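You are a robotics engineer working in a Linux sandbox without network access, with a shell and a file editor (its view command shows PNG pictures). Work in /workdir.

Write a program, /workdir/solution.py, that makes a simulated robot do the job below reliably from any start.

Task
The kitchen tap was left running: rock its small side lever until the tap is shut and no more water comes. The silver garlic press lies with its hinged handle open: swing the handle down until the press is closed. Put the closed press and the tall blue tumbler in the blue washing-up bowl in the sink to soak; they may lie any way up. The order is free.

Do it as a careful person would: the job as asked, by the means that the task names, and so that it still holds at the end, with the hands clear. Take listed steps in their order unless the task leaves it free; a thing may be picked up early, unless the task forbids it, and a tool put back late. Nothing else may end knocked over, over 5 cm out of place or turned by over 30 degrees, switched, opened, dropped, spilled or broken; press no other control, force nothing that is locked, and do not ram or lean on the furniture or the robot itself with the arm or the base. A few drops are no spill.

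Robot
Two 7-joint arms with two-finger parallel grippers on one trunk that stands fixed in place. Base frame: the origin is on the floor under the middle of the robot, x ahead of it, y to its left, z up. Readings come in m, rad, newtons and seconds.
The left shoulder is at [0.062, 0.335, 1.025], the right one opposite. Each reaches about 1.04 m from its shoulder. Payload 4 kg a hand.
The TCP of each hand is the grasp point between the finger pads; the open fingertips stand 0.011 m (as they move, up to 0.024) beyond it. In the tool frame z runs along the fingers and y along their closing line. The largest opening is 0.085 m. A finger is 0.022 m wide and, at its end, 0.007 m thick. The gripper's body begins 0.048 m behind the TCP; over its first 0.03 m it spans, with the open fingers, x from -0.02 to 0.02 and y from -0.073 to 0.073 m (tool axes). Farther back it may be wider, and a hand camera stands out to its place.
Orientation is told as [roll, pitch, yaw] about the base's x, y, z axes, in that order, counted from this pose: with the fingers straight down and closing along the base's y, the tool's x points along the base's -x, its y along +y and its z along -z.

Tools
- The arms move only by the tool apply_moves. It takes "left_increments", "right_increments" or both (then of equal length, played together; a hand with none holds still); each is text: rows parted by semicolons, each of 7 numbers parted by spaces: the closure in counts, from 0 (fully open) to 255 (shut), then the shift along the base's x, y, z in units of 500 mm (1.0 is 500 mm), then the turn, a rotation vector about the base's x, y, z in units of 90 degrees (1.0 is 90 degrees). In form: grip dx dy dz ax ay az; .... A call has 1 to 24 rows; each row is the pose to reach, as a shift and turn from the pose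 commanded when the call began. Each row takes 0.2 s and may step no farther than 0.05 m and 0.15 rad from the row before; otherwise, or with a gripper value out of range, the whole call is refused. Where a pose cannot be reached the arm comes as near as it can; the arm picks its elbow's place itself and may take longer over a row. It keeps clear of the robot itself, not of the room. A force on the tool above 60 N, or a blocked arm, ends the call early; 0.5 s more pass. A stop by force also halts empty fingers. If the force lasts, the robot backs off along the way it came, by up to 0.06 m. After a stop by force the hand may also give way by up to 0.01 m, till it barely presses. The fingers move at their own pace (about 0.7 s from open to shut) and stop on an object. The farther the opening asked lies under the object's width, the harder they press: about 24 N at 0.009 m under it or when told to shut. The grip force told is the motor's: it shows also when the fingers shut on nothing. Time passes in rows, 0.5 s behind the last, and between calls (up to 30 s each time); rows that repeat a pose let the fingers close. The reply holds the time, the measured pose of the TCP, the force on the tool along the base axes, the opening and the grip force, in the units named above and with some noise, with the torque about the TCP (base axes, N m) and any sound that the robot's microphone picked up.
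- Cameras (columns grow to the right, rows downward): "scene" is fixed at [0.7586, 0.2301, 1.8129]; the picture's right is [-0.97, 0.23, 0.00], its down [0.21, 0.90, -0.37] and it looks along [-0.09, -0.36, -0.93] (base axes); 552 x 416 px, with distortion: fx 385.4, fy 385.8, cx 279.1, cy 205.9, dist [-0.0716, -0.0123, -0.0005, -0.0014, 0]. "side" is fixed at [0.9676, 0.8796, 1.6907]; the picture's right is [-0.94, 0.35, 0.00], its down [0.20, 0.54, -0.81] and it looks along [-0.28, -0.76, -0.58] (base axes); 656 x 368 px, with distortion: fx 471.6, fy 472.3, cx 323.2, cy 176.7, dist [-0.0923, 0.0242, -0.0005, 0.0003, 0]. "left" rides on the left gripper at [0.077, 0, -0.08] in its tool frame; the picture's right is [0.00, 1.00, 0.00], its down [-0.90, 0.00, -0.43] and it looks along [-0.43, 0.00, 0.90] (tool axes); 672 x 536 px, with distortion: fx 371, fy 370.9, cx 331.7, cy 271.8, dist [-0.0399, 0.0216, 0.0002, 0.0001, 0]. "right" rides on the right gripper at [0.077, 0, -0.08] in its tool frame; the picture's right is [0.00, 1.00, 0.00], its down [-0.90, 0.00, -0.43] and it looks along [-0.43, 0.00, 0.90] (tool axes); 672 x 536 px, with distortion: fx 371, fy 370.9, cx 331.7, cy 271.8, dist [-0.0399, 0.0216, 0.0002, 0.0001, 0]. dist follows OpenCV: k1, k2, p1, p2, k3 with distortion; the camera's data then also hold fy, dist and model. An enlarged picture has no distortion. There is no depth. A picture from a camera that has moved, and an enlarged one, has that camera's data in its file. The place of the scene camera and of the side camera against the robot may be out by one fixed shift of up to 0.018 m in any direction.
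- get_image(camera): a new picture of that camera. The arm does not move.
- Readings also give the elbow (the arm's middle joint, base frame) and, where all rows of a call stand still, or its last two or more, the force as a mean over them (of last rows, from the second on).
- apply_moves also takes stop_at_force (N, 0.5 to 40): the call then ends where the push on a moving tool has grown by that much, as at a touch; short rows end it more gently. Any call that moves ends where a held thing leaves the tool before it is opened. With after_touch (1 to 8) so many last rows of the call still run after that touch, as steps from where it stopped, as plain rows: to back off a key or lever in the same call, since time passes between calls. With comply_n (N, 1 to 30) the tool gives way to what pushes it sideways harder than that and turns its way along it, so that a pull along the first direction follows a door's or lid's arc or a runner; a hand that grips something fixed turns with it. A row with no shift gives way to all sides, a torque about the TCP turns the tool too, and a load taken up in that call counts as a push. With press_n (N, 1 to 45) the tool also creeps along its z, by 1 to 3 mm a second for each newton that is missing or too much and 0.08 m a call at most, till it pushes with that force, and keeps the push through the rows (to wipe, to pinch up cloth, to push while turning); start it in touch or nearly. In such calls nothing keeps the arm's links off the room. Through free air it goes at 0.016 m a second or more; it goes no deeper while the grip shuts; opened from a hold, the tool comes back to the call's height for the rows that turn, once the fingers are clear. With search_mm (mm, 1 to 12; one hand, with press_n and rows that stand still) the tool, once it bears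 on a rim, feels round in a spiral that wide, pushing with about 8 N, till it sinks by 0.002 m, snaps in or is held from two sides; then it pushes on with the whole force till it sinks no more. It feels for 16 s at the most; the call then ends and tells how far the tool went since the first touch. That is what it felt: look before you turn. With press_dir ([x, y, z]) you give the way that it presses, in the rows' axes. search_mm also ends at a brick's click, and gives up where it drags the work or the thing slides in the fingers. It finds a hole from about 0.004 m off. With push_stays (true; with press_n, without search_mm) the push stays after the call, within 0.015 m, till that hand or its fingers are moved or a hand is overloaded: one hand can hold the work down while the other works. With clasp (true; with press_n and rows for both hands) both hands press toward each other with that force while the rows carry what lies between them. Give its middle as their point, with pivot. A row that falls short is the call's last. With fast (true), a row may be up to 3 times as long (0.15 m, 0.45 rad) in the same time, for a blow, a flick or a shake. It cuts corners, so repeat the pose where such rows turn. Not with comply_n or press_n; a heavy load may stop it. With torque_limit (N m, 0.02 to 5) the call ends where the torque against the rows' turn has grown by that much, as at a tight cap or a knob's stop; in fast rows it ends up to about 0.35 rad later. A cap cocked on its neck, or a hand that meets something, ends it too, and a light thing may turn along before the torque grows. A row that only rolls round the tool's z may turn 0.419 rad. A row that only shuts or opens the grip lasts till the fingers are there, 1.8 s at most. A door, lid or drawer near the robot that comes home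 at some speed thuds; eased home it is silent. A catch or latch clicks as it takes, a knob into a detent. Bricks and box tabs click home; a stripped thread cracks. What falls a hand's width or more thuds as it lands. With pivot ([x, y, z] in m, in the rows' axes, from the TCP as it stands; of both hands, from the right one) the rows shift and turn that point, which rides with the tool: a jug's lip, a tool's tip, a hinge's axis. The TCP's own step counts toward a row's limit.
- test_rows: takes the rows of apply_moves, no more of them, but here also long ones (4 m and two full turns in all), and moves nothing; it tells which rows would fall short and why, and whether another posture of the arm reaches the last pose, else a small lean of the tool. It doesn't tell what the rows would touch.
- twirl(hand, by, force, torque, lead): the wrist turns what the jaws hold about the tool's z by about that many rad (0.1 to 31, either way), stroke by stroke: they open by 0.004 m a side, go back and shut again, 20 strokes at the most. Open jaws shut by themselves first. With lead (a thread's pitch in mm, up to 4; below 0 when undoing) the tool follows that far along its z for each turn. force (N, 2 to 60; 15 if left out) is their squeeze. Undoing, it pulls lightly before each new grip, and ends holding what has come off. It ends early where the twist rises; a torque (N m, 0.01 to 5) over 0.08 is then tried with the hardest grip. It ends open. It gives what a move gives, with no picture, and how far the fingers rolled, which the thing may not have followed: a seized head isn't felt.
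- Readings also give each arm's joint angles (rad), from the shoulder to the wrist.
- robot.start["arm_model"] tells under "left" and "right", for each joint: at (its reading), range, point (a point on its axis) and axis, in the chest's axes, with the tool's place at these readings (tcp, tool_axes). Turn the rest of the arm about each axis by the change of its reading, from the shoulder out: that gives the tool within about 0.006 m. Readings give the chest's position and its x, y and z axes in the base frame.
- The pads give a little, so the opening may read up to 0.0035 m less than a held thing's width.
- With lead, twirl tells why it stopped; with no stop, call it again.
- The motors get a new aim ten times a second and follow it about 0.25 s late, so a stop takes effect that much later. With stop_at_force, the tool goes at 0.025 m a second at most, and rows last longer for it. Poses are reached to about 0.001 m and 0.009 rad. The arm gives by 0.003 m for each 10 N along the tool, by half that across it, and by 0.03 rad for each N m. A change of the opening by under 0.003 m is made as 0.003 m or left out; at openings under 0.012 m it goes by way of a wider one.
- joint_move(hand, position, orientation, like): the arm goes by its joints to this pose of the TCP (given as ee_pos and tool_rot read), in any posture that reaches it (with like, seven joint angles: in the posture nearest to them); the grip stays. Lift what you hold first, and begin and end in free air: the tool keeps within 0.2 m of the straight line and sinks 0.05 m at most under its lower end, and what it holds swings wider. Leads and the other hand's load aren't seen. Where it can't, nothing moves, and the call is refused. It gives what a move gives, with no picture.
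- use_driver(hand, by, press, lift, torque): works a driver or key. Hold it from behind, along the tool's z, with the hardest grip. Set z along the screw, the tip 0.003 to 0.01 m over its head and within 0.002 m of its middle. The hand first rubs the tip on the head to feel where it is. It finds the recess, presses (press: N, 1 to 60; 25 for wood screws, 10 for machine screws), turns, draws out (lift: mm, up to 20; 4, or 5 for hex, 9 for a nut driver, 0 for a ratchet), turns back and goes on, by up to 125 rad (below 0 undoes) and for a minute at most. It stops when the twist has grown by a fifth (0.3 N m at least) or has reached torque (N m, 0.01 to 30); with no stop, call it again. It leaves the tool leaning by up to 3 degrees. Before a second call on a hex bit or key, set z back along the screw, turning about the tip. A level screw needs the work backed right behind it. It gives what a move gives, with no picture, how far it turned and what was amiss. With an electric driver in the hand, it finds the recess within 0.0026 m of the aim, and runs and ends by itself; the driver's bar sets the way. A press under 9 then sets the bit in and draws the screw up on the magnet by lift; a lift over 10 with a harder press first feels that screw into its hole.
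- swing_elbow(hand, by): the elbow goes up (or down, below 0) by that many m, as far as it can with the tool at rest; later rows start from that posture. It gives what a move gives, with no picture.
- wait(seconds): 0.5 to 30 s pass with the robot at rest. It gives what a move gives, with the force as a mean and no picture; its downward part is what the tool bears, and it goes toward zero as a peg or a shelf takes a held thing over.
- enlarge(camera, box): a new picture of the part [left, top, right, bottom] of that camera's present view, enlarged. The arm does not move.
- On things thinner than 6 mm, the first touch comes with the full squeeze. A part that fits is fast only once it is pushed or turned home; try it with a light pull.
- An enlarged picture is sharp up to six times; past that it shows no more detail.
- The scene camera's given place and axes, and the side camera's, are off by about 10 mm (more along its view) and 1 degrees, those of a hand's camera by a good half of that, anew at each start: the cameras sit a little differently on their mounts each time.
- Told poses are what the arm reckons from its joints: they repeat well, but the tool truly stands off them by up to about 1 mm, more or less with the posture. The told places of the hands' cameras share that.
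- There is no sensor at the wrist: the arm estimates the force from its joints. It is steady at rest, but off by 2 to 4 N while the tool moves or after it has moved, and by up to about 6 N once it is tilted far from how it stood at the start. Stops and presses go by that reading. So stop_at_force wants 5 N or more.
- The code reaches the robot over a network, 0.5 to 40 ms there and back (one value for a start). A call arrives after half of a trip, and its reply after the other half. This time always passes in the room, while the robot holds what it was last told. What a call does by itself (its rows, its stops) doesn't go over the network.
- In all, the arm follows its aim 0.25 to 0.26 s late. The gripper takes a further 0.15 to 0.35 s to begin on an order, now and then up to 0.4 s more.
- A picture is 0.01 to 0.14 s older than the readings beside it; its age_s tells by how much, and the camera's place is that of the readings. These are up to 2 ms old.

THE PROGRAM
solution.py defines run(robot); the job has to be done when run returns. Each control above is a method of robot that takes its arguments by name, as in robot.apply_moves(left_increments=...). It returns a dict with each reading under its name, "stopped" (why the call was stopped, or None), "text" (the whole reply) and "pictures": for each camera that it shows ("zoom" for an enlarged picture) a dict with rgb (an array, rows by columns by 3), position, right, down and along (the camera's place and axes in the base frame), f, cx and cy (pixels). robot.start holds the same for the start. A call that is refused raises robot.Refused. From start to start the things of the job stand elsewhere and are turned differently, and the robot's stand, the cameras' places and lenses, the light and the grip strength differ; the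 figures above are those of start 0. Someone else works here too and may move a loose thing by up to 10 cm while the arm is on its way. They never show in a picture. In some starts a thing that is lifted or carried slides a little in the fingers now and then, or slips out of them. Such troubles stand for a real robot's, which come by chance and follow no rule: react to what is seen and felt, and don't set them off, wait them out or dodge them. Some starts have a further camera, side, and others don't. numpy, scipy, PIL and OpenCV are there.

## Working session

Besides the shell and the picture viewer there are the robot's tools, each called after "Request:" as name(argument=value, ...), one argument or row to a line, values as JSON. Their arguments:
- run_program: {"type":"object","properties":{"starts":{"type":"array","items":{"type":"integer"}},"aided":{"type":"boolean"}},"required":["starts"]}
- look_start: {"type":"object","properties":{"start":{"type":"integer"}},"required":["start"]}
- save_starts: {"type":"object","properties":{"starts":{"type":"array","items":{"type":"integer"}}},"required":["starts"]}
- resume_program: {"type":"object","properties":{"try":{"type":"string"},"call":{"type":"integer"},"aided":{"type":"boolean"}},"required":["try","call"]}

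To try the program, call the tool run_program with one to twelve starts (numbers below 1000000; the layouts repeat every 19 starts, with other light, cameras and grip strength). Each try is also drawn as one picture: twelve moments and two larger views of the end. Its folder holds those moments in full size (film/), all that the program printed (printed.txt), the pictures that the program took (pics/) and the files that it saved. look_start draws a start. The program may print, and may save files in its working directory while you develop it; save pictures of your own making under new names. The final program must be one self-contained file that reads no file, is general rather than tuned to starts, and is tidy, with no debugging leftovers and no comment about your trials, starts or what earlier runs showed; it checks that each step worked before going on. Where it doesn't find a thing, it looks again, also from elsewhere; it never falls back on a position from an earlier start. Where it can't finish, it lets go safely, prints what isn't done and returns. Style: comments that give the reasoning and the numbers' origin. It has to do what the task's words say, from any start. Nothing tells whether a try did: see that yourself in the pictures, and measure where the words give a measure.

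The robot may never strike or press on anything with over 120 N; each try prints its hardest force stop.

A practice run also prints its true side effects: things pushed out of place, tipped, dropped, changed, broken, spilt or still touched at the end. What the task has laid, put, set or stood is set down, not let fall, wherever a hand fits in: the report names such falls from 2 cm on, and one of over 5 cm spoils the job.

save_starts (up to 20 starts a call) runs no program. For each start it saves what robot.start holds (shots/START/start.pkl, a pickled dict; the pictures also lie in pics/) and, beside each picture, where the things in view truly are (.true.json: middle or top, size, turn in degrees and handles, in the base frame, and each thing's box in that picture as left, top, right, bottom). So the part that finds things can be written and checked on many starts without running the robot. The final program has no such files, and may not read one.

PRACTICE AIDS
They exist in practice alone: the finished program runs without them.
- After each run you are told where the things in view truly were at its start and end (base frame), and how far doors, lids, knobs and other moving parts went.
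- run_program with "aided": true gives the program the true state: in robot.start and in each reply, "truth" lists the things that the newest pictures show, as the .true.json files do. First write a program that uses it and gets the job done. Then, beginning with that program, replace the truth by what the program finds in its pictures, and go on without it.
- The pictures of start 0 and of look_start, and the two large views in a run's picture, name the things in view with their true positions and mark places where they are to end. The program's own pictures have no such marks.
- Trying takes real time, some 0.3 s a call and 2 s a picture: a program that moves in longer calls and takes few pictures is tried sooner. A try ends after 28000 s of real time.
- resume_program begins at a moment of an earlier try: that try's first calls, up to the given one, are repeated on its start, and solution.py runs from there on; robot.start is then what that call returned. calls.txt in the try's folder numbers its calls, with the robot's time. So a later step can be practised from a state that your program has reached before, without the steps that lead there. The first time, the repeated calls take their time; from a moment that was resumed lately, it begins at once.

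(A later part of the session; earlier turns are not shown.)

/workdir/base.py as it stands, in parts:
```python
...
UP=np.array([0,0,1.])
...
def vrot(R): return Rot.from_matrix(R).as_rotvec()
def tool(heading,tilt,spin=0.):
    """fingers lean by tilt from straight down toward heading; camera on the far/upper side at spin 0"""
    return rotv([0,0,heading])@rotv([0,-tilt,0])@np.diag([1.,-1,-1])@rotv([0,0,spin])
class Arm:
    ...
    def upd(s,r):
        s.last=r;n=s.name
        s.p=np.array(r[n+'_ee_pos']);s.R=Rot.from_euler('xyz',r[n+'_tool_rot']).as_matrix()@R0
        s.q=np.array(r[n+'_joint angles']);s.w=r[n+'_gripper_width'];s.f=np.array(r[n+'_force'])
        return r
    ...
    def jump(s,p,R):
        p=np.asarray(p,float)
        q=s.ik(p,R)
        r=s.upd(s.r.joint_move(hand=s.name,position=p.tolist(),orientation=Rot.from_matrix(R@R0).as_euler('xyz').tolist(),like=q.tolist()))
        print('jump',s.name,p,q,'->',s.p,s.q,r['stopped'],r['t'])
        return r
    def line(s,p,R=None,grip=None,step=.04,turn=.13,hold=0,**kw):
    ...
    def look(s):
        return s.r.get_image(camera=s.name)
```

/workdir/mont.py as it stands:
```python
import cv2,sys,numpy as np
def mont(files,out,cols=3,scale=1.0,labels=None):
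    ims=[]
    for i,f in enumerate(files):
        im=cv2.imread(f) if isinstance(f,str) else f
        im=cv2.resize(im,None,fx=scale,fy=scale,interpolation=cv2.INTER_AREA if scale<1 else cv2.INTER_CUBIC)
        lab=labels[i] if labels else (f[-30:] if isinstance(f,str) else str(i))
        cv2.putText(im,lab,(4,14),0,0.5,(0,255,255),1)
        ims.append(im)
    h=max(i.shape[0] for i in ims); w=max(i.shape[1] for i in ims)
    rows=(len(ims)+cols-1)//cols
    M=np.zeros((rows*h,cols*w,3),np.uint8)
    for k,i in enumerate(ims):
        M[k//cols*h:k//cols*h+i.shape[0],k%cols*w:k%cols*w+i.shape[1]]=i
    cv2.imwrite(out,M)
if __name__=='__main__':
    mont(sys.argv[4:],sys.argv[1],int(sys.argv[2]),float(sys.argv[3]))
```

Request:
run_program(
  starts=[0],
  aided=true,
)

```text
start 0: the program ran to its end; ended at 27 s after 24 calls; force stops 0; side effects: none; picture: runs/004_start0/film.png
truly, at the start (base frame, m): kitchen tap middle [0.948, -0.101, 0.965], turned to 14.0 degrees (shut 0.0, open 40.0); garlic press handle middle [0.587, -0.25, 0.988], turned to 59.9 degrees (shut 0.0, open 115.0); garlic press middle [0.549, -0.286, 0.916], turned -47.0 degrees; washing-up bowl middle [0.785, 0.065, 0.798], turned 180.0 degrees; tall tumbler middle [0.548, 0.212, 1.003], turned 176.0 degrees; floral tea towel middle [0.585, -0.522, 1.213], its own corners [[0.584, -0.535, 1.485], [0.655, -0.552, 1.194], [0.596, -0.524, 0.989], [0.491, -0.556, 1.106]], 11% lying open; small pot holder middle [0.576, -0.544, 1.361], its own corners [[0.575, -0.545, 1.424], [0.522, -0.529, 1.361], [0.577, -0.541, 1.301], [0.631, -0.542, 1.363]], 34% lying open
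truly, at the end (base frame, m): kitchen tap middle [0.943, -0.101, 0.958], turned to 0.2 degrees (shut 0.0, open 40.0); garlic press handle middle [0.587, -0.25, 0.988], turned to 59.9 degrees (shut 0.0, open 115.0); garlic press middle [0.549, -0.286, 0.916], turned -47.0 degrees; washing-up bowl middle [0.785, 0.065, 0.798], turned 180.0 degrees; tall tumbler middle [0.548, 0.212, 1.003], turned 176.0 degrees; hand soap bottle middle [0.895, -0.203, 0.99], turned -90.0 degrees; hand soap bottle pump middle [0.881, -0.203, 1.103], slid to -0.0 (shut 0.0, open 0.014); dish paste tub middle [0.825, -0.293, 0.965], turned 180.0 degrees; sponge basket middle [0.815, -0.325, 0.938], turned 180.0 degrees; dish rag middle [0.924, 0.024, 1.162], its own corners [[0.954, 0.003, 1.102], [0.904, 0.061, 1.109], [0.9, 0.039, 1.118], [0.942, -0.023, 1.122]], 24% lying open; dish brush middle [0.998, -0.238, 1.04], turned 180.0 degrees; soap block middle [0.8, -0.367, 0.949], turned 180.0 degrees; brush pot middle [0.998, -0.238, 0.958], turned 180.0 degrees; sponge middle [0.798, -0.382, 1.008]; dish soap bottle middle [0.968, -0.328, 1.077], turned -90.0 degrees; bottle brush middle [1.033, -0.377, 1.151], turned -90.0 degrees
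truly, parts that move: kitchen tap turns from 0 (shut) to 40 (open) degrees: 14 at the start, -0 to 14 on the way, 0.2 at the end; garlic press handle turns from 0 (shut) to 115 (open) degrees: 59.9 at the start, 59.9 to 59.9 on the way, 59.9 at the end; hand soap bottle pump slides from 0 (shut) to 14 (open) mm: -0 at the start, -0 to -0 on the way, -0 at the end; dish soap bottle pump slides from 0 (shut) to 14 (open) mm: -0 at the start, -0 to -0 on the way, -0 at the end
, 0.958], 'handles': [[0.925, -0.106, 0.969]], 'moves': 'turns', 'axis': [0.0, 1.0, 0.0], 'pivot': [0.975, -0.092, 0.938], 'now': -0.0, 'shut_open': [0.0, 40.0]} {'name': 'kitchen tap', 'centre': [0.942, -0.101, 0.958], 'handles': [[0.925, -0.106, 0.969]], 'moves': 'turns', 'axis': [0.0, 1.0, 0.0], 'pivot': [0.975, -0.092, 0.938], 'now': -0.0, 'shut_open': [0.0, 40.0]}
line right [ 0.9105 -0.1093  0.9715] -> [ 0.9115 -0.1073  0.9759] [ 0.74   1.075  0.817  1.227  0.456 -0.119 -1.192] F [ 1.9  9.9 10. ] w 0.0213 None 23.0
["right joints allow a turn about the tool's z of: [5.76, -6.283]", 'chest position: [-0.0002, 0.0003, 1.0249]', 'chest axes: [[1.0, 0.0, 0.0002], [0.0, 1.0, -0.0004], [-0.0002, 0.0004, 1.0]]'] [0.47, 0.0, 0.39]
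{'name': 'kitchen tap', 'centre': [0.942, -0.101, 0.958], 'handles': [[0.925, -0.106, 0.969]], 'moves': 'turns', 'axis': [0.0, 1.0, 0.0], 'pivot': [0.975, -0.092, 0.938], 'now': -0.0, 'shut_open': [0.0, 40.0]} {'name': 'kitchen tap', 'centre': [0.942, -0.101, 0.958], 'handles': [[0.925, -0.106, 0.969]], 'moves': 'turns', 'axis': [0.0, 1.0, 0.0], 'pivot': [0.975, -0.092, 0.938], 'now': -0.0, 'shut_open': [0.0, 40.0]}
line right [ 0.9089 -0.1093  0.9681] -> [ 0.9104 -0.1076  0.9751] [ 0.787  1.121  0.922  1.264  0.387 -0.197 -1.223] F [-1.4  1.8  2.8] w 0.0213 stopped in row 2 (right hand): the force on the tool changed by as much as was asked; the commanded pose now lies on the row's line, as far along as the tool got 24.2
['chest position: [-0.0, 0.0001, 1.0249]', 'chest axes: [[1.0, 0.0, 0.0], [0.0, 1.0, -0.0001], [0.0, 0.0001, 1.0]]', "stopped in row 2 (right hand): the force on the tool changed by as much as was asked; the commanded pose now lies on the row's line, as far along as the tool got"] [0.37, 0.26, 0.02]
{'name': 'kitchen tap', 'centre': [0.943, -0.101, 0.958], 'handles': [[0.925, -0.106, 0.969]], 'moves': 'turns', 'axis': [0.0, 1.0, 0.0], 'pivot': [0.975, -0.092, 0.938], 'now': 0.2, 'shut_open': [0.0, 40.0]} {'name': 'kitchen tap', 'centre': [0.943, -0.101, 0.958], 'handles': [[0.925, -0.106, 0.969]], 'moves': 'turns', 'axis': [0.0, 1.0, 0.0], 'pivot': [0.975, -0.092, 0.938], 'now': 0.2, 'shut_open': [0.0, 40.0]}
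line right [ 0.9104 -0.1076  0.9751] -> [ 0.9116 -0.1076  0.9742] [ 0.791  1.126  0.923  1.25   0.386 -0.169 -1.222] F [ 1.  -0.3  3.7] w 0.0385 None 25.9
line right [ 0.77   -0.1079  1.0238] -> [ 0.7698 -0.1084  1.0245] [ 1.145  0.944  1.154  1.758  0.34  -0.33  -1.178] F [ 0.9 -1.8  0.8] w 0.0385 None 27.4
```

```bash
cd /workdir; grep -E "^line|now|^right_gr" runs/004_start0/printed.txt | sed -E "s/.*'now': ([-0-9.]*).*/   now \1/" | cut -c1-200; ls runs/004_start0/pics/*.png; python3 mont.py view/a.png 3 1 $(ls runs/004_start0/pics/*.png | tail -n +5 | sed -n '1p;6p;8p;9p;10p')
```

```text
line right [ 0.75  -0.108  1.16 ] -> [ 0.7506 -0.1076  1.1598] [ 0.483  0.478  0.052  1.216  0.499  0.698 -0.71 ] F [-0.6 -0.7  2.2] w 0.0388 None 11.2
line right [ 0.8782 -0.1094  1.0285] -> [ 0.8783 -0.1104  1.0294] [ 0.379  0.848  0.049  0.96   0.469  0.548 -0.668] F [-0.3 -0.4  3.6] w 0.0388 None 12.7
line right [ 0.924  -0.1093  0.9898] -> [ 0.9233 -0.1088  0.9893] [ 0.344  1.007  0.023  0.757  0.445  0.583 -0.616] F [-1.7 -0.3  3. ] w 0.0388 None 14.2
line right [ 0.924  -0.1093  0.9898] -> [ 0.924  -0.1074  0.9906] [ 0.333  1.005  0.005  0.761  0.438  0.572 -0.599] F [-1.2  2.   1.9] w 0.0213 None 16.0
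right_gripper_width: 0.0213
right_gripper_force: 24.5
   now 14.0
line right [ 0.9214 -0.1093  0.9871] -> [ 0.9215 -0.1072  0.9883] [ 0.375  0.976  0.091  0.878  0.483  0.438 -0.7  ] F [-1.2  2.7  2.1] w 0.0217 None 17.1
   now 11.4
line right [ 0.9189 -0.1093  0.9842] -> [ 0.9192 -0.1071  0.9857] [ 0.424  0.963  0.188  0.96   0.517  0.335 -0.805] F [1.6 4.5 3.7] w 0.0217 None 18.3
   now 8.6
line right [ 0.9166 -0.1093  0.9812] -> [ 0.9168 -0.1069  0.983 ] [ 0.49   0.963  0.312  1.035  0.546  0.232 -0.913] F [0.9 7.7 5.2] w 0.0217 None 19.4
   now 5.8
line right [ 0.9144 -0.1093  0.9781] -> [ 0.9138 -0.107   0.9791] [ 0.579  0.981  0.482  1.11   0.552  0.113 -1.038] F [2.6 7.5 5.3] w 0.0217 None 20.6
   now 2.0
line right [ 0.9124 -0.1093  0.9748] -> [ 0.9122 -0.1071  0.9768] [ 0.648  1.011  0.621  1.166  0.536  0.01  -1.112] F [3.8 8.3 8.3] w 0.0217 None 21.8
   now -0.0
line right [ 0.9105 -0.1093  0.9715] -> [ 0.9115 -0.1073  0.9759] [ 0.74   1.075  0.817  1.227  0.456 -0.119 -1.192] F [ 1.9  9.9 10. ] w 0.0213 None 23.0
   now -0.0
line right [ 0.9089 -0.1093  0.9681] -> [ 0.9104 -0.1076  0.9751] [ 0.787  1.121  0.922  1.264  0.387 -0.197 -1.223] F [-1.4  1.8  2.8] w 0.0213 stopped in row 2 (right hand): the force on the tool ch
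['chest position: [-0.0, 0.0001, 1.0249]', 'chest axes: [[1.0, 0.0, 0.0], [0.0, 1.0, -0.0001], [0.0, 0.0001, 1.0]]', "stopped in row 2 (right hand): the force on the tool changed by as much as was ask
   now 0.2
line right [ 0.9104 -0.1076  0.9751] -> [ 0.9116 -0.1076  0.9742] [ 0.791  1.126  0.923  1.25   0.386 -0.169 -1.222] F [ 1.  -0.3  3.7] w 0.0385 None 25.9
line right [ 0.77   -0.1079  1.0238] -> [ 0.7698 -0.1084  1.0245] [ 1.145  0.944  1.154  1.758  0.34  -0.33  -1.178] F [ 0.9 -1.8  0.8] w 0.0385 None 27.4
runs/004_start0/pics/000_left.png
runs/004_start0/pics/000_right.png
runs/004_start0/pics/000_scene.png
runs/004_start0/pics/000_side.png
runs/004_start0/pics/008_right.png
runs/004_start0/pics/010_right.png
runs/004_start0/pics/012_right.png
runs/004_start0/pics/015_right.png
runs/004_start0/pics/017_right.png
runs/004_start0/pics/019_right.png
runs/004_start0/pics/021_right.png
runs/004_start0/pics/023_right.png
runs/004_start0/pics/027_right.png
runs/004_start0/pics/028_side.png
```

View /workdir/view/a.png

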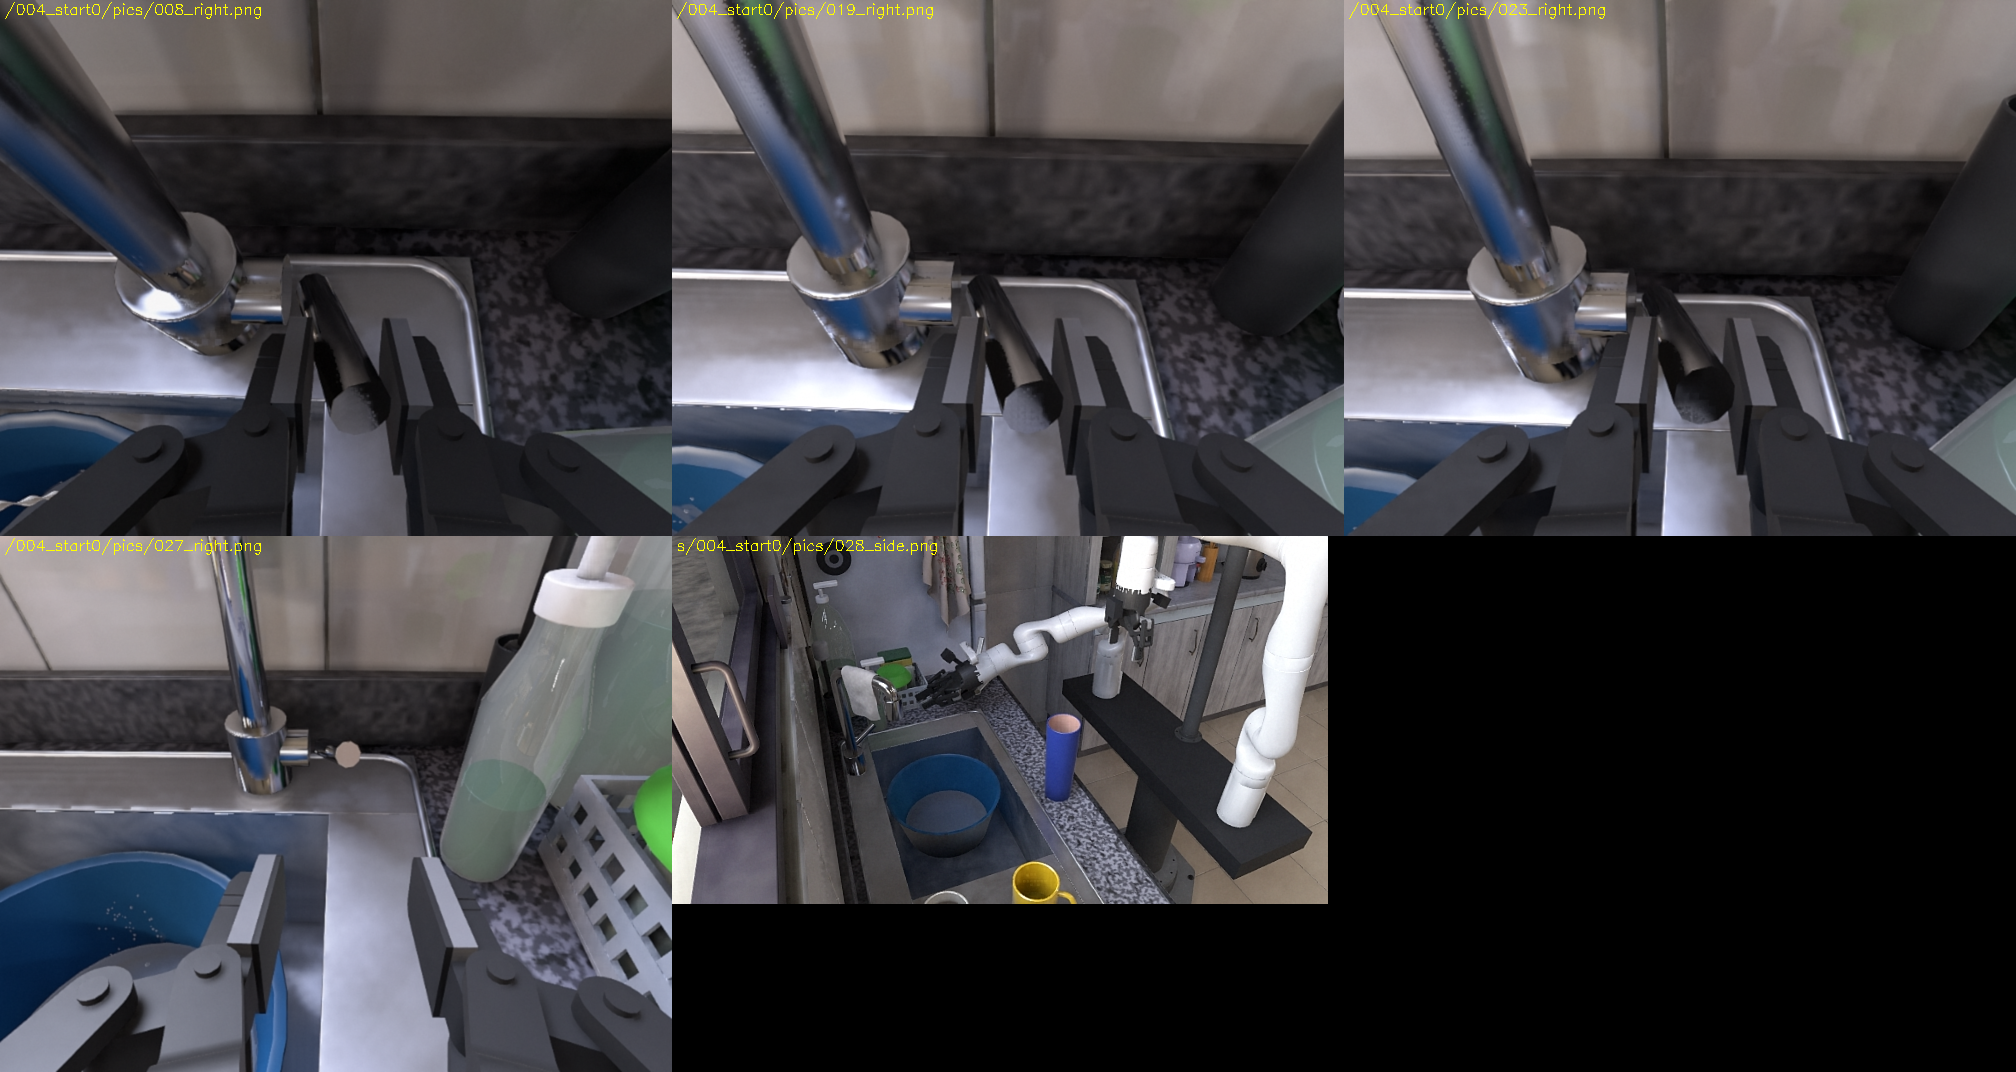

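```bash
cd /workdir; cat >> base.py <<'E'
def path(s,poses,grip=None,**kw):
    if grip is not None:s.grip=grip
    rows=';'.join('%d %.5f %.5f %.5f %.5f %.5f %.5f'%(s.grip,*((p-s.p)/.5),*(vrot(R@s.R.T)/(np.pi/2))) for p,R in poses)
    r=s.upd(s.r.apply_moves(**{s.name+'_increments':rows},**kw))
    print('path',s.name,poses[-1][0],'->',s.p,s.q,'F',s.f,'w',s.w,r['stopped'],r['t'])
    return r
Arm.path=path
def T(r,n):
    for t in r['truth']:
        if t['name']==n:return t
D=np.radians
E
cat > m1.py <<'E'
def run(robot):
    L=Arm(robot,'left');R=Arm(robot,'right')
    tap=T(robot.start,'kitchen tap');piv=np.array(tap['pivot'])
    R.jump([.45,-.25,1.25],tool(0,D(25)))
    Rt=tool(D(5),D(48))
    R.line([.75,piv[1]-.016,1.16],Rt,grip=255)
    def at(a):
        a=D(58.5-a);d=np.array([-np.sin(a),0,np.cos(a)]);n=np.array([np.cos(a),0,np.sin(a)])
        return piv+.06*d+[0,-.015,0]+.006*n+.011*Rt[:,0]-.024*Rt[:,2]
    R.line(at(26)-.05*Rt[:,2]);R.line(at(26),step=.015);R.look()
    r=R.path([(at(a),Rt) for a in np.arange(24,-14,-2)],stop_at_force=10)
    print(T(R.look(),'kitchen tap'),at(0))
    R.line(at(26),step=.015);R.line([.75,piv[1]-.016,1.16],Rt,grip=0)
    h=T(robot.start,'garlic press handle');b=T(robot.start,'garlic press')
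    H=np.array(h['pivot']);y=D(b['yaw']);u=np.array([np.sin(y),-np.cos(y),0]);w=np.cross(UP,u)
    print(H,u)
    c=H+.085*u
    R.line([.55,-.25,1.2],tool(0,D(25)));R.look()
    R.line([.46,-.2,1.1],tool(D(-43),D(55)));R.look()
    R.line([.48,-.2,1.02],tool(D(-43),D(65)));R.look()
    R.line([.55,-.25,1.15],tool(D(-43),D(25)));R.look()
    hd=np.arctan2(u[1],u[0]);Rv=tool(hd,0)
    def at(a):
        a=D(a);d=np.cos(a)*u+np.sin(a)*UP;n=-np.sin(a)*u+np.cos(a)*UP
        return H+.125*d+.013*n-.011*u*min(1,a/.1)+.024*UP
    R.line(at(72)+.06*UP,Rv,grip=255);R.look()
    R.line(at(72))
    for a0 in (72,52,32):
        R.path([(at(a),Rv) for a in np.arange(a0-2,a0-21,-2)]);r=R.look();print(T(r,'garlic press handle'),T(r,'garlic press'))
    R.line(R.p-.04*UP,step=.003,stop_at_force=8);r=R.look();print(T(r,'garlic press handle'),T(r,'garlic press'))
    R.line(R.p+.1*UP)
    R.line([.55,-.25,1.12],tool(D(-43),D(25)),grip=0);R.look()
    R.line([.48,-.2,1.02],tool(D(-43),D(65)));R.look()
    R.line([.55,-.25,1.12],tool(D(-43),D(25)),grip=0)
    Rg=tool(hd,D(25));g=H+.065*u;g[2]=.903+.003+.024*np.cos(D(25))+.011*np.sin(D(25))
    R.line(g+.1*UP,Rg,grip=100);R.look()
    R.line(g,step=.02);R.look()
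    R.line(g,grip=255,hold=3);R.look()
    R.line(g+.05*UP,step=.015);r=R.look();print(T(r,'garlic press handle'),T(r,'garlic press'))
    B=np.array(T(robot.start,'washing-up bowl')['centre'])
    Rp=tool(D(25),D(25));v=np.array([np.cos(D(25)),np.sin(D(25)),0]);s=np.cross(UP,v)
    P=B-.019*v-.025*s;P[2]=g[2]+.05
    R.line([.65,-.15,P[2]],Rp);R.line(P);R.look();robot.get_image(camera='side')
    P[2]=.79;R.line(P,step=.02);R.look()
    P[2]=.74;R.line(P,step=.003,stop_at_force=6);r=R.look();print(T(r,'garlic press handle'),T(r,'garlic press'));robot.get_image(camera='side')
    R.line(R.p,grip=120,hold=3)
    R.line(R.p+.2*UP);r=R.look();print(T(r,'garlic press handle'),T(r,'garlic press'))
    R.line([.45,-.25,1.2],tool(0,D(25)))
    L.jump([.45,.25,1.25],tool(0,D(25)))
    t=np.array(T(robot.start,'tall tumbler')['centre']);t[2]=1.075
    Rg=tool(D(-15),D(35))
    L.line(t-.1*Rg[:,2],Rg);L.look();L.line(t,step=.015);L.look();L.line(t,grip=255,hold=3);L.look()
    L.line(t+.03*UP,step=.01)
    P=B+.055*s;P[2]=t[2]+.03
    L.line(P,step=.03);L.look();robot.get_image(camera='side')
    P[2]=.93;L.line(P,step=.02)
    P[2]=.89;L.line(P,step=.003,stop_at_force=6);print(T(L.look(),'tall tumbler'))
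    L.line(L.p,grip=0,hold=3);L.line(L.p-.12*Rg[:,2],step=.02);print(T(L.look(),'tall tumbler'))
    L.line([.45,.25,1.25]);robot.get_image(camera='side');robot.get_image(camera='scene')
E
cat base.py m1.py > solution.py
```

```text
(no output)
```

Request:
run_program(
  starts=[0],
  aided=true,
)

```text
start 0: the program ran to its end; ended at 107 s after 75 calls; force stops 0; side effects: none; picture: runs/005_start0/film.png
truly, at the start (base frame, m): kitchen tap middle [0.948, -0.101, 0.965], turned to 14.0 degrees (shut 0.0, open 40.0); garlic press handle middle [0.587, -0.25, 0.988], turned to 59.9 degrees (shut 0.0, open 115.0); garlic press middle [0.549, -0.286, 0.916], turned -47.0 degrees; washing-up bowl middle [0.785, 0.065, 0.798], turned 180.0 degrees; tall tumbler middle [0.548, 0.212, 1.003], turned 176.0 degrees; floral tea towel middle [0.585, -0.522, 1.213], its own corners [[0.584, -0.535, 1.485], [0.655, -0.552, 1.194], [0.596, -0.524, 0.989], [0.491, -0.556, 1.106]], 11% lying open; small pot holder middle [0.576, -0.544, 1.361], its own corners [[0.575, -0.545, 1.424], [0.522, -0.529, 1.361], [0.577, -0.541, 1.301], [0.631, -0.542, 1.363]], 34% lying open
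truly, at the end (base frame, m): kitchen tap middle [0.942, -0.101, 0.958], turned to -0.0 degrees (shut 0.0, open 40.0); garlic press handle middle [0.568, -0.252, 0.929], turned to -0.0 degrees (shut 0.0, open 115.0); garlic press middle [0.559, -0.262, 0.916], turned -45.0 degrees; washing-up bowl middle [0.785, 0.065, 0.798], turned 180.0 degrees; tall tumbler middle [0.763, 0.115, 0.838], turned 176.0 degrees; floral tea towel middle [0.585, -0.522, 1.213], its own corners [[0.584, -0.535, 1.485], [0.655, -0.552, 1.194], [0.596, -0.524, 0.989], [0.491, -0.556, 1.106]], 11% lying open; small pot holder middle [0.576, -0.544, 1.361], its own corners [[0.575, -0.545, 1.424], [0.522, -0.529, 1.361], [0.577, -0.541, 1.301], [0.631, -0.542, 1.363]], 34% lying open; sponge middle [0.798, -0.382, 1.008]; dish paste tub middle [0.825, -0.293, 0.965], turned 180.0 degrees; hand soap bottle pump middle [0.881, -0.203, 1.103], slid to -0.0 (shut 0.0, open 0.014); soap block middle [0.8, -0.367, 0.949], turned 180.0 degrees
truly, parts that move: kitchen tap turns from 0 (shut) to 40 (open) degrees: 14 at the start, -0 to 14 on the way, -0 at the end; garlic press handle turns from 0 (shut) to 115 (open) degrees: 59.9 at the start, -0 to 59.9 on the way, -0 at the end; hand soap bottle pump slides from 0 (shut) to 14 (open) mm: -0 at the start, -0 to -0 on the way, -0 at the end; dish soap bottle pump slides from 0 (shut) to 14 (open) mm: -0 at the start, -0 to -0 on the way, -0 at the end; cleaning cupboard door turns from 0 (shut) to 95 (open) degrees: 0 at the start, 0 to 0 on the way, 0 at the end
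 [[0.523, -0.297, 0.932]], 'moves': 'turns', 'axis': [-0.7, 0.71, 0.0], 'pivot': [0.619, -0.202, 0.924], 'now': -0.0, 'shut_open': [0.0, 115.0]} {'name': 'garlic press', 'centre': [0.559, -0.262, 0.916], 'size': [0.036, 0.178, 0.025], 'yaw': -45.0, 'tilt': 0, 'foot_top_z': [0.903, 0.928]}
line right [ 0.45 -0.25  1.2 ] -> [ 0.4495 -0.2503  1.1992] [-0.421 -0.113 -0.599  1.546  0.014  1.251 -0.19 ] F [-0.1 -1.1  1.5] w 0.0451 None 78.0
jump left [0.45 0.25 1.25] [ 0.3094 -0.0744  0.0131  1.3679  0.1259  1.4296 -0.2874] -> [0.4496 0.25   1.2503] [ 0.286 -0.075 -0.01   1.368  0.126  1.429 -0.29 ] None 86.8
line left [0.4926 0.2268 1.1569] -> [0.4933 0.227  1.1576] [ 0.284 -0.106  0.066  1.777 -0.026  0.866  0.056] F [ 2.8 -1.7  2.9] w 0.0851 None 87.9
line left [0.548 0.212 1.075] -> [0.5478 0.2115 1.0737] [ 0.281  0.079  0.066  1.871 -0.061  0.588  0.086] F [2.5 2.4 1.3] w 0.0851 None 89.8
line left [0.548 0.212 1.075] -> [0.548  0.2126 1.0757] [ 0.279  0.075  0.066  1.873 -0.061  0.585  0.089] F [-0.1 -0.8  1.2] w 0.0683 None 91.7
line left [0.548 0.212 1.105] -> [0.5476 0.2116 1.1051] [ 0.283  0.051  0.066  1.799 -0.047  0.682  0.072] F [ 0.3 -0.3 -0.3] w 0.0683 None 92.8
line left [0.7618 0.1148 1.105 ] -> [0.762  0.1144 1.1046] [ 0.339  0.614  0.07   0.99  -0.028  0.929 -0.024] F [1.2 1.5 1.9] w 0.0683 None 94.9
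line left [0.7618 0.1148 0.93  ] -> [0.7617 0.1151 0.9306] [ 0.346  0.733  0.075  1.351 -0.061  0.449  0.002] F [-0.6  0.1  2.8] w 0.0683 None 97.3
line left [0.7618 0.1148 0.89  ] -> [0.762  0.1155 0.9104] [ 0.344  0.757  0.072  1.372 -0.063  0.403  0.003] F [0.8 1.5 4. ] w 0.0683 stopped in row 10 (left hand): the force on the tool changed by as much as was asked; the commanded pose now lies on the row's line, as far along as the tool got 99.8
{'name': 'tall tumbler', 'centre': [0.763, 0.116, 0.838], 'size': [0.07, 0.071, 0.2], 'yaw': 176.0, 'tilt': 1, 'foot_top_z': [0.738, 0.939]}
line left [0.762  0.1155 0.9104] -> [0.7621 0.1156 0.9104] [ 0.344  0.757  0.072  1.37  -0.063  0.403  0.003] F [0.7 1.6 3.6] w 0.0851 None 101.7
line left [0.6956 0.1334 1.0087] -> [0.6952 0.1331 1.0082] [ 0.368  0.499  0.089  1.506 -0.04   0.525 -0.016] F [1.1 0.2 4.1] w 0.0851 None 103.6
{'name': 'tall tumbler', 'centre': [0.763, 0.115, 0.838], 'size': [0.07, 0.071, 0.2], 'yaw': 176.0, 'tilt': 0, 'foot_top_z': [0.738, 0.938]}
line left [0.45 0.25 1.25] -> [0.4509 0.2497 1.2502] [ 0.302 -0.208  0.108  1.56  -0.023  1.18   0.075] F [1.6 2.1 2.8] w 0.0851 None 106.9
```

```bash
cd /workdir; cat > show.py <<'E'
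import sys,re
for l in open(sys.argv[1]+'/printed.txt'):
    l=re.sub(r"'(handles|moves|axis|shut_open|size|foot_top_z)': (\[\[.*?\]\]|\[.*?\]|'\w+'),? ?","",l.rstrip())
    l=l.replace("the force on the tool changed by as much as was asked; the commanded pose now lies on the row's line, as far along as the tool got","FORCE")
    print(l[:260])
E
python3 show.py runs/005_start0 | head -52; ls runs/005_start0/pics/*.png | xargs -n1 basename | tr '\n' ' '; F=($(ls runs/005_start0/pics/*.png | tail -n +5)); python3 mont.py view/a.png 4 0.75 ${F[@]:0:16}
```

```text
jump right [ 0.45 -0.25  1.25] [ 0.3092 -0.0747  0.013   1.3686  0.1259  1.4292 -0.2873] -> [ 0.4498 -0.2497  1.2497] [ 0.386 -0.079  0.077  1.374  0.138  1.426 -0.291] None 8.9
line right [ 0.75  -0.108  1.16 ] -> [ 0.7503 -0.1076  1.1608] [ 0.419  0.475  0.014  1.19   0.361  0.707 -0.51 ] F [-1.1 -0.2  2.5] w 0.0 None 11.2
line right [ 0.9004 -0.1112  1.0495] -> [ 0.8999 -0.1122  1.0485] [ 0.3    0.904 -0.03   0.756  0.297  0.682 -0.382] F [ 0.1 -0.1  2.2] w 0.0 None 12.9
line right [ 0.9374 -0.1079  1.0161] -> [ 0.9381 -0.1073  1.0163] [ 0.29   1.061 -0.042  0.527  0.279  0.75  -0.339] F [-0.7  0.7  3.4] w 0.0 None 14.2
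path right [ 0.91   -0.1079  0.9879] -> [ 0.9162 -0.1073  1.0006] [ 0.311  0.969  0.003  0.787  0.307  0.565 -0.412] F [0.8 1.2 2.1] w 0.0 stopped in row 18 (right hand): FORCE 18.3
{'name': 'kitchen tap', 'centre': [0.942, -0.101, 0.958], 'pivot': [0.975, -0.092, 0.938], 'now': -0.0, } [ 0.9165 -0.1079  0.9987]
line right [ 0.9374 -0.1079  1.0161] -> [ 0.9369 -0.1093  1.0164] [ 0.29   1.044 -0.035  0.571  0.283  0.716 -0.339] F [ 0.7 -3.2  1.9] w 0.0 None 19.4
line right [ 0.75  -0.108  1.16 ] -> [ 0.7503 -0.1069  1.1598] [ 0.445  0.469  0.052  1.21   0.351  0.681 -0.506] F [-1.6 -1.4  2.7] w 0.0847 None 21.3
[ 0.61  -0.228  0.924] [-0.7314 -0.682   0.    ]
line right [ 0.55 -0.25  1.2 ] -> [ 0.5504 -0.251   1.2001] [ 0.209  0.129  0.     1.321  0.086  1.258 -0.211] F [0.4 0.6 2.1] w 0.0847 None 23.2
line right [ 0.46 -0.2   1.1 ] -> [ 0.4595 -0.1996  1.1002] [ 0.99   0.234  0.051  1.85   0.96   1.368 -2.063] F [-1.2 -0.1  1.1] w 0.0847 None 25.7
line right [ 0.48 -0.2   1.02] -> [ 0.4806 -0.1996  1.0191] [ 1.04   0.478  0.084  2.002  1.159  1.286 -2.445] F [-1.  -1.4  1.4] w 0.0847 None 26.9
line right [ 0.55 -0.25  1.15] -> [ 0.5498 -0.2508  1.1515] [ 0.169  0.298 -0.337  1.274  0.51   1.449 -1.265] F [ 0.8  0.1 -0.1] w 0.0847 None 28.9
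line right [ 0.5988 -0.2384  1.1309] -> [ 0.5988 -0.2378  1.1301] [ 0.145  0.607 -0.052  0.744  0.028  1.789 -2.569] F [-3.2  0.2  0.9] w 0.0 None 32.0
line right [ 0.5988 -0.2384  1.0709] -> [ 0.5982 -0.2393  1.0711] [ 0.122  0.586 -0.087  0.972  0.045  1.585 -2.583] F [-0.1  2.8  0.3] w 0.0 None 32.9
path right [ 0.5693 -0.266   1.0545] -> [ 0.5695 -0.2651  1.0539] [ 0.075  0.499 -0.084  1.173  0.038  1.468 -2.541] F [ 1.5  2.6 -1.2] w 0.0 None 35.5
{'name': 'garlic press handle', 'centre': [0.581, -0.255, 0.983], 'pivot': [0.61, -0.228, 0.924], 'now': 52.5, } {'name': 'garlic press', 'centre': [0.549, -0.286, 0.916], 'yaw': -47.0, 'tilt': 0, }
path right [ 0.5456 -0.2881  1.0253] -> [ 0.5457 -0.2888  1.0256] [ 0.04   0.449 -0.072  1.346  0.038  1.349 -2.51 ] F [0.  1.5 0.5] w 0.0 None 38.0
{'name': 'garlic press handle', 'centre': [0.568, -0.267, 0.966], 'pivot': [0.61, -0.228, 0.924], 'now': 32.5, } {'name': 'garlic press', 'centre': [0.549, -0.286, 0.916], 'yaw': -47.0, 'tilt': 0, }
path right [ 0.5306 -0.302   0.9867] -> [ 0.5302 -0.3013  0.9868] [ 0.014  0.436 -0.066  1.492  0.03   1.213 -2.475] F [-0.4  0.3  2.1] w 0.0 None 40.6
{'name': 'garlic press handle', 'centre': [0.561, -0.275, 0.944], 'pivot': [0.61, -0.228, 0.924], 'now': 12.5, } {'name': 'garlic press', 'centre': [0.549, -0.286, 0.916], 'yaw': -47.0, 'tilt': 0, }
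line right [ 0.5302 -0.3013  0.9468] -> [ 0.5308 -0.3017  0.96  ] [-0.005  0.464 -0.096  1.543  0.049  1.138 -2.491] F [0.4 1.5 1.5] w 0.0 stopped in row 13 (right hand): FORCE 43.7
{'name': 'garlic press handle', 'centre': [0.559, -0.277, 0.929], 'pivot': [0.61, -0.228, 0.924], 'now': -0.0, } {'name': 'garlic press', 'centre': [0.549, -0.286, 0.916], 'yaw': -47.0, 'tilt': 0, }
line right [ 0.5308 -0.3017  1.06  ] -> [ 0.5304 -0.3014  1.0601] [ 0.007  0.393 -0.079  1.321  0.031  1.428 -2.473] F [ 0.8  0.5 -0.1] w 0.0 None 45.0
line right [ 0.55 -0.25  1.12] -> [ 0.5496 -0.2504  1.1195] [ 0.147  0.307 -0.367  1.37   0.532  1.367 -1.314] F [-1.8  0.9  1.3] w 0.0851 None 48.1
line right [ 0.48 -0.2   1.02] -> [ 0.4802 -0.1994  1.0201] [ 0.944  0.478 -0.049  2.005  1.194  1.34  -2.487] F [-1.5  0.3  0.5] w 0.0851 None 49.9
line right [ 0.55 -0.25  1.12] -> [ 0.5508 -0.2502  1.1205] [ 0.168  0.298 -0.326  1.375  0.515  1.349 -1.299] F [-1.2  0.5 -0.5] w 0.0851 None 51.6
line right [ 0.5625 -0.2723  1.0324] -> [ 0.5625 -0.273   1.0323] [ 0.241  0.801  0.019  0.785  0.206  1.934 -2.585] F [ 0.6  1.1 -0.1] w 0.0525 None 54.8
line right [ 0.5625 -0.2723  0.9324] -> [ 0.5655 -0.2742  0.9407] [ 0.241  0.836  0.009  1.009  0.213  1.667 -2.656] F [ 3.  -3.3 10.6] w 0.0595 None 56.3
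line right [ 0.5625 -0.2723  0.9324] -> [ 0.5593 -0.2687  0.9286] [ 0.237  0.841  0.     1.037  0.194  1.646 -2.656] F [0.4 3.4 8.9] w 0.0455 None 57.7
line right [ 0.5625 -0.2723  0.9824] -> [ 0.5611 -0.2724  0.9649] [ 0.241  0.817  0.016  0.965  0.197  1.737 -2.632] F [ 1.9  0.7 -0.3] w 0.0199 stopped in row 4 (right hand): the held thing left the tool; the commanded pose is now the measured one 58.7
{'name': 'garlic press handle', 'centre': [0.576, -0.26, 0.932], 'pivot': [0.625, -0.209, 0.926], 'now': 0.8, } {'name': 'garlic press', 'centre': [0.563, -0.266, 0.918], 'yaw': -45.0, 'tilt': 15, }
line right [ 0.65   -0.15    0.9824] -> [ 0.6504 -0.1501  0.9827] [-0.206  0.63  -0.787  1.477  0.581  0.803 -0.265] F [0.7 1.  0.6] w 0.0 None 63.6
line right [0.7783 0.0343 0.9824] -> [0.7779 0.034  0.9811] [ 0.356  1.091 -0.653  0.442  0.656  1.264 -0.192] F [0.8 0.2 0.9] w 0.0 None 65.5
line right [0.7783 0.0343 0.79  ] -> [0.7781 0.0348 0.7908] [ 0.297  1.223 -0.576  0.798  0.737  0.826 -0.368] F [-0.3  2.1  2. ] w 0.0 None 68.0
line right [0.7783 0.0343 0.74  ] -> [0.7787 0.0345 0.7643] [ 0.3    1.258 -0.555  0.801  0.738  0.784 -0.375] F [ 0.3 -1.9  0.6] w 0.0 stopped in row 12 (right hand): FORCE 71.0
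{'name': 'garlic press handle', 'centre': [0.568, -0.252, 0.929], 'pivot': [0.619, -0.202, 0.924], 'now': -0.0, } {'name': 'garlic press', 'centre': [0.559, -0.262, 0.916], 'yaw': -45.0, 'tilt': 0, }
line right [0.7787 0.0345 0.7643] -> [0.7788 0.0341 0.7635] [ 0.3    1.26  -0.555  0.801  0.74   0.784 -0.375] F [-1.3  0.3  1.1] w 0.0451 None 73.0
line right [0.7788 0.0341 0.9635] -> [0.7785 0.0345 0.9648] [ 0.349  1.086 -0.604  0.504  0.614  1.203 -0.202] F [-1.7 -1.5  1.2] w 0.0451 None 74.9
{'name': 'garlic press handle', 'centre': [0.568, -0.252, 0.929], 'pivot': [0.619, -0.202, 0.924], 'now': -0.0, } {'name': 'garlic press', 'centre': [0.559, -0.262, 0.916], 'yaw': -45.0, 'tilt': 0, }
line right [ 0.45 -0.25  1.2 ] -> [ 0.4495 -0.2503  1.1992] [-0.421 -0.113 -0.599  1.546  0.014  1.251 -0.19 ] F [-0.1 -1.1  1.5] w 0.0451 None 78.0
jump left [0.45 0.25 1.25] [ 0.3094 -0.0744  0.0131  1.3679  0.1259  1.4296 -0.2874] -> [0.4496 0.25   1.2503] [ 0.286 -0.075 -0.01   1.368  0.126  1.429 -0.29 ] None 86.8
line left [0.4926 0.2268 1.1569] -> [0.4933 0.227  1.1576] [ 0.284 -0.106  0.066  1.777 -0.026  0.866  0.056] F [ 2.8 -1.7  2.9] w 0.0851 None 87.9
line left [0.548 0.212 1.075] -> [0.5478 0.2115 1.0737] [ 0.281  0.079  0.066  1.871 -0.061  0.588  0.086] F [2.5 2.4 1.3] w 0.0851 None 89.8
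line left [0.548 0.212 1.075] -> [0.548  0.2126 1.0757] [ 0.279  0.075  0.066  1.873 -0.061  0.585  0.089] F [-0.1 -0.8  1.2] w 0.0683 None 91.7
line left [0.548 0.212 1.105] -> [0.5476 0.2116 1.1051] [ 0.283  0.051  0.066  1.799 -0.047  0.682  0.072] F [ 0.3 -0.3 -0.3] w 0.0683 None 92.8
line left [0.7618 0.1148 1.105 ] -> [0.762  0.1144 1.1046] [ 0.339  0.614  0.07   0.99  -0.028  0.929 -0.024] F [1.2 1.5 1.9] w 0.0683 None 94.9
line left [0.7618 0.1148 0.93  ] -> [0.7617 0.1151 0.9306] [ 0.346  0.733  0.075  1.351 -0.061  0.449  0.002] F [-0.6  0.1  2.8] w 0.0683 None 97.3
line left [0.7618 0.1148 0.89  ] -> [0.762  0.1155 0.9104] [ 0.344  0.757  0.072  1.372 -0.063  0.403  0.003] F [0.8 1.5 4. ] w 0.0683 stopped in row 10 (left hand): FORCE 99.8
{'name': 'tall tumbler', 'centre': [0.763, 0.116, 0.838], 'yaw': 176.0, 'tilt': 1, }
line left [0.762  0.1155 0.9104] -> [0.7621 0.1156 0.9104] [ 0.344  0.757  0.072  1.37  -0.063  0.403  0.003] F [0.7 1.6 3.6] w 0.0851 None 101.7
line left [0.6956 0.1334 1.0087] -> [0.6952 0.1331 1.0082] [ 0.368  0.499  0.089  1.506 -0.04   0.525 -0.016] F [1.1 0.2 4.1] w 0.0851 None 103.6
000_left.png 000_right.png 000_scene.png 000_side.png 007_right.png 009_right.png 014_right.png 017_right.png 019_right.png 021_right.png 024_right.png 027_right.png 030_right.png 032_right.png 035_right.png 038_right.png 041_right.png 044_right.png 047_right.png 049_right.png 051_right.png 055_right.png 056_side.png 058_right.png 061_right.png 062_side.png 065_right.png 071_left.png 073_left.png 075_left.png 079_left.png 080_side.png 084_left.png 087_left.png 090_side.png 091_scene.png 
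```

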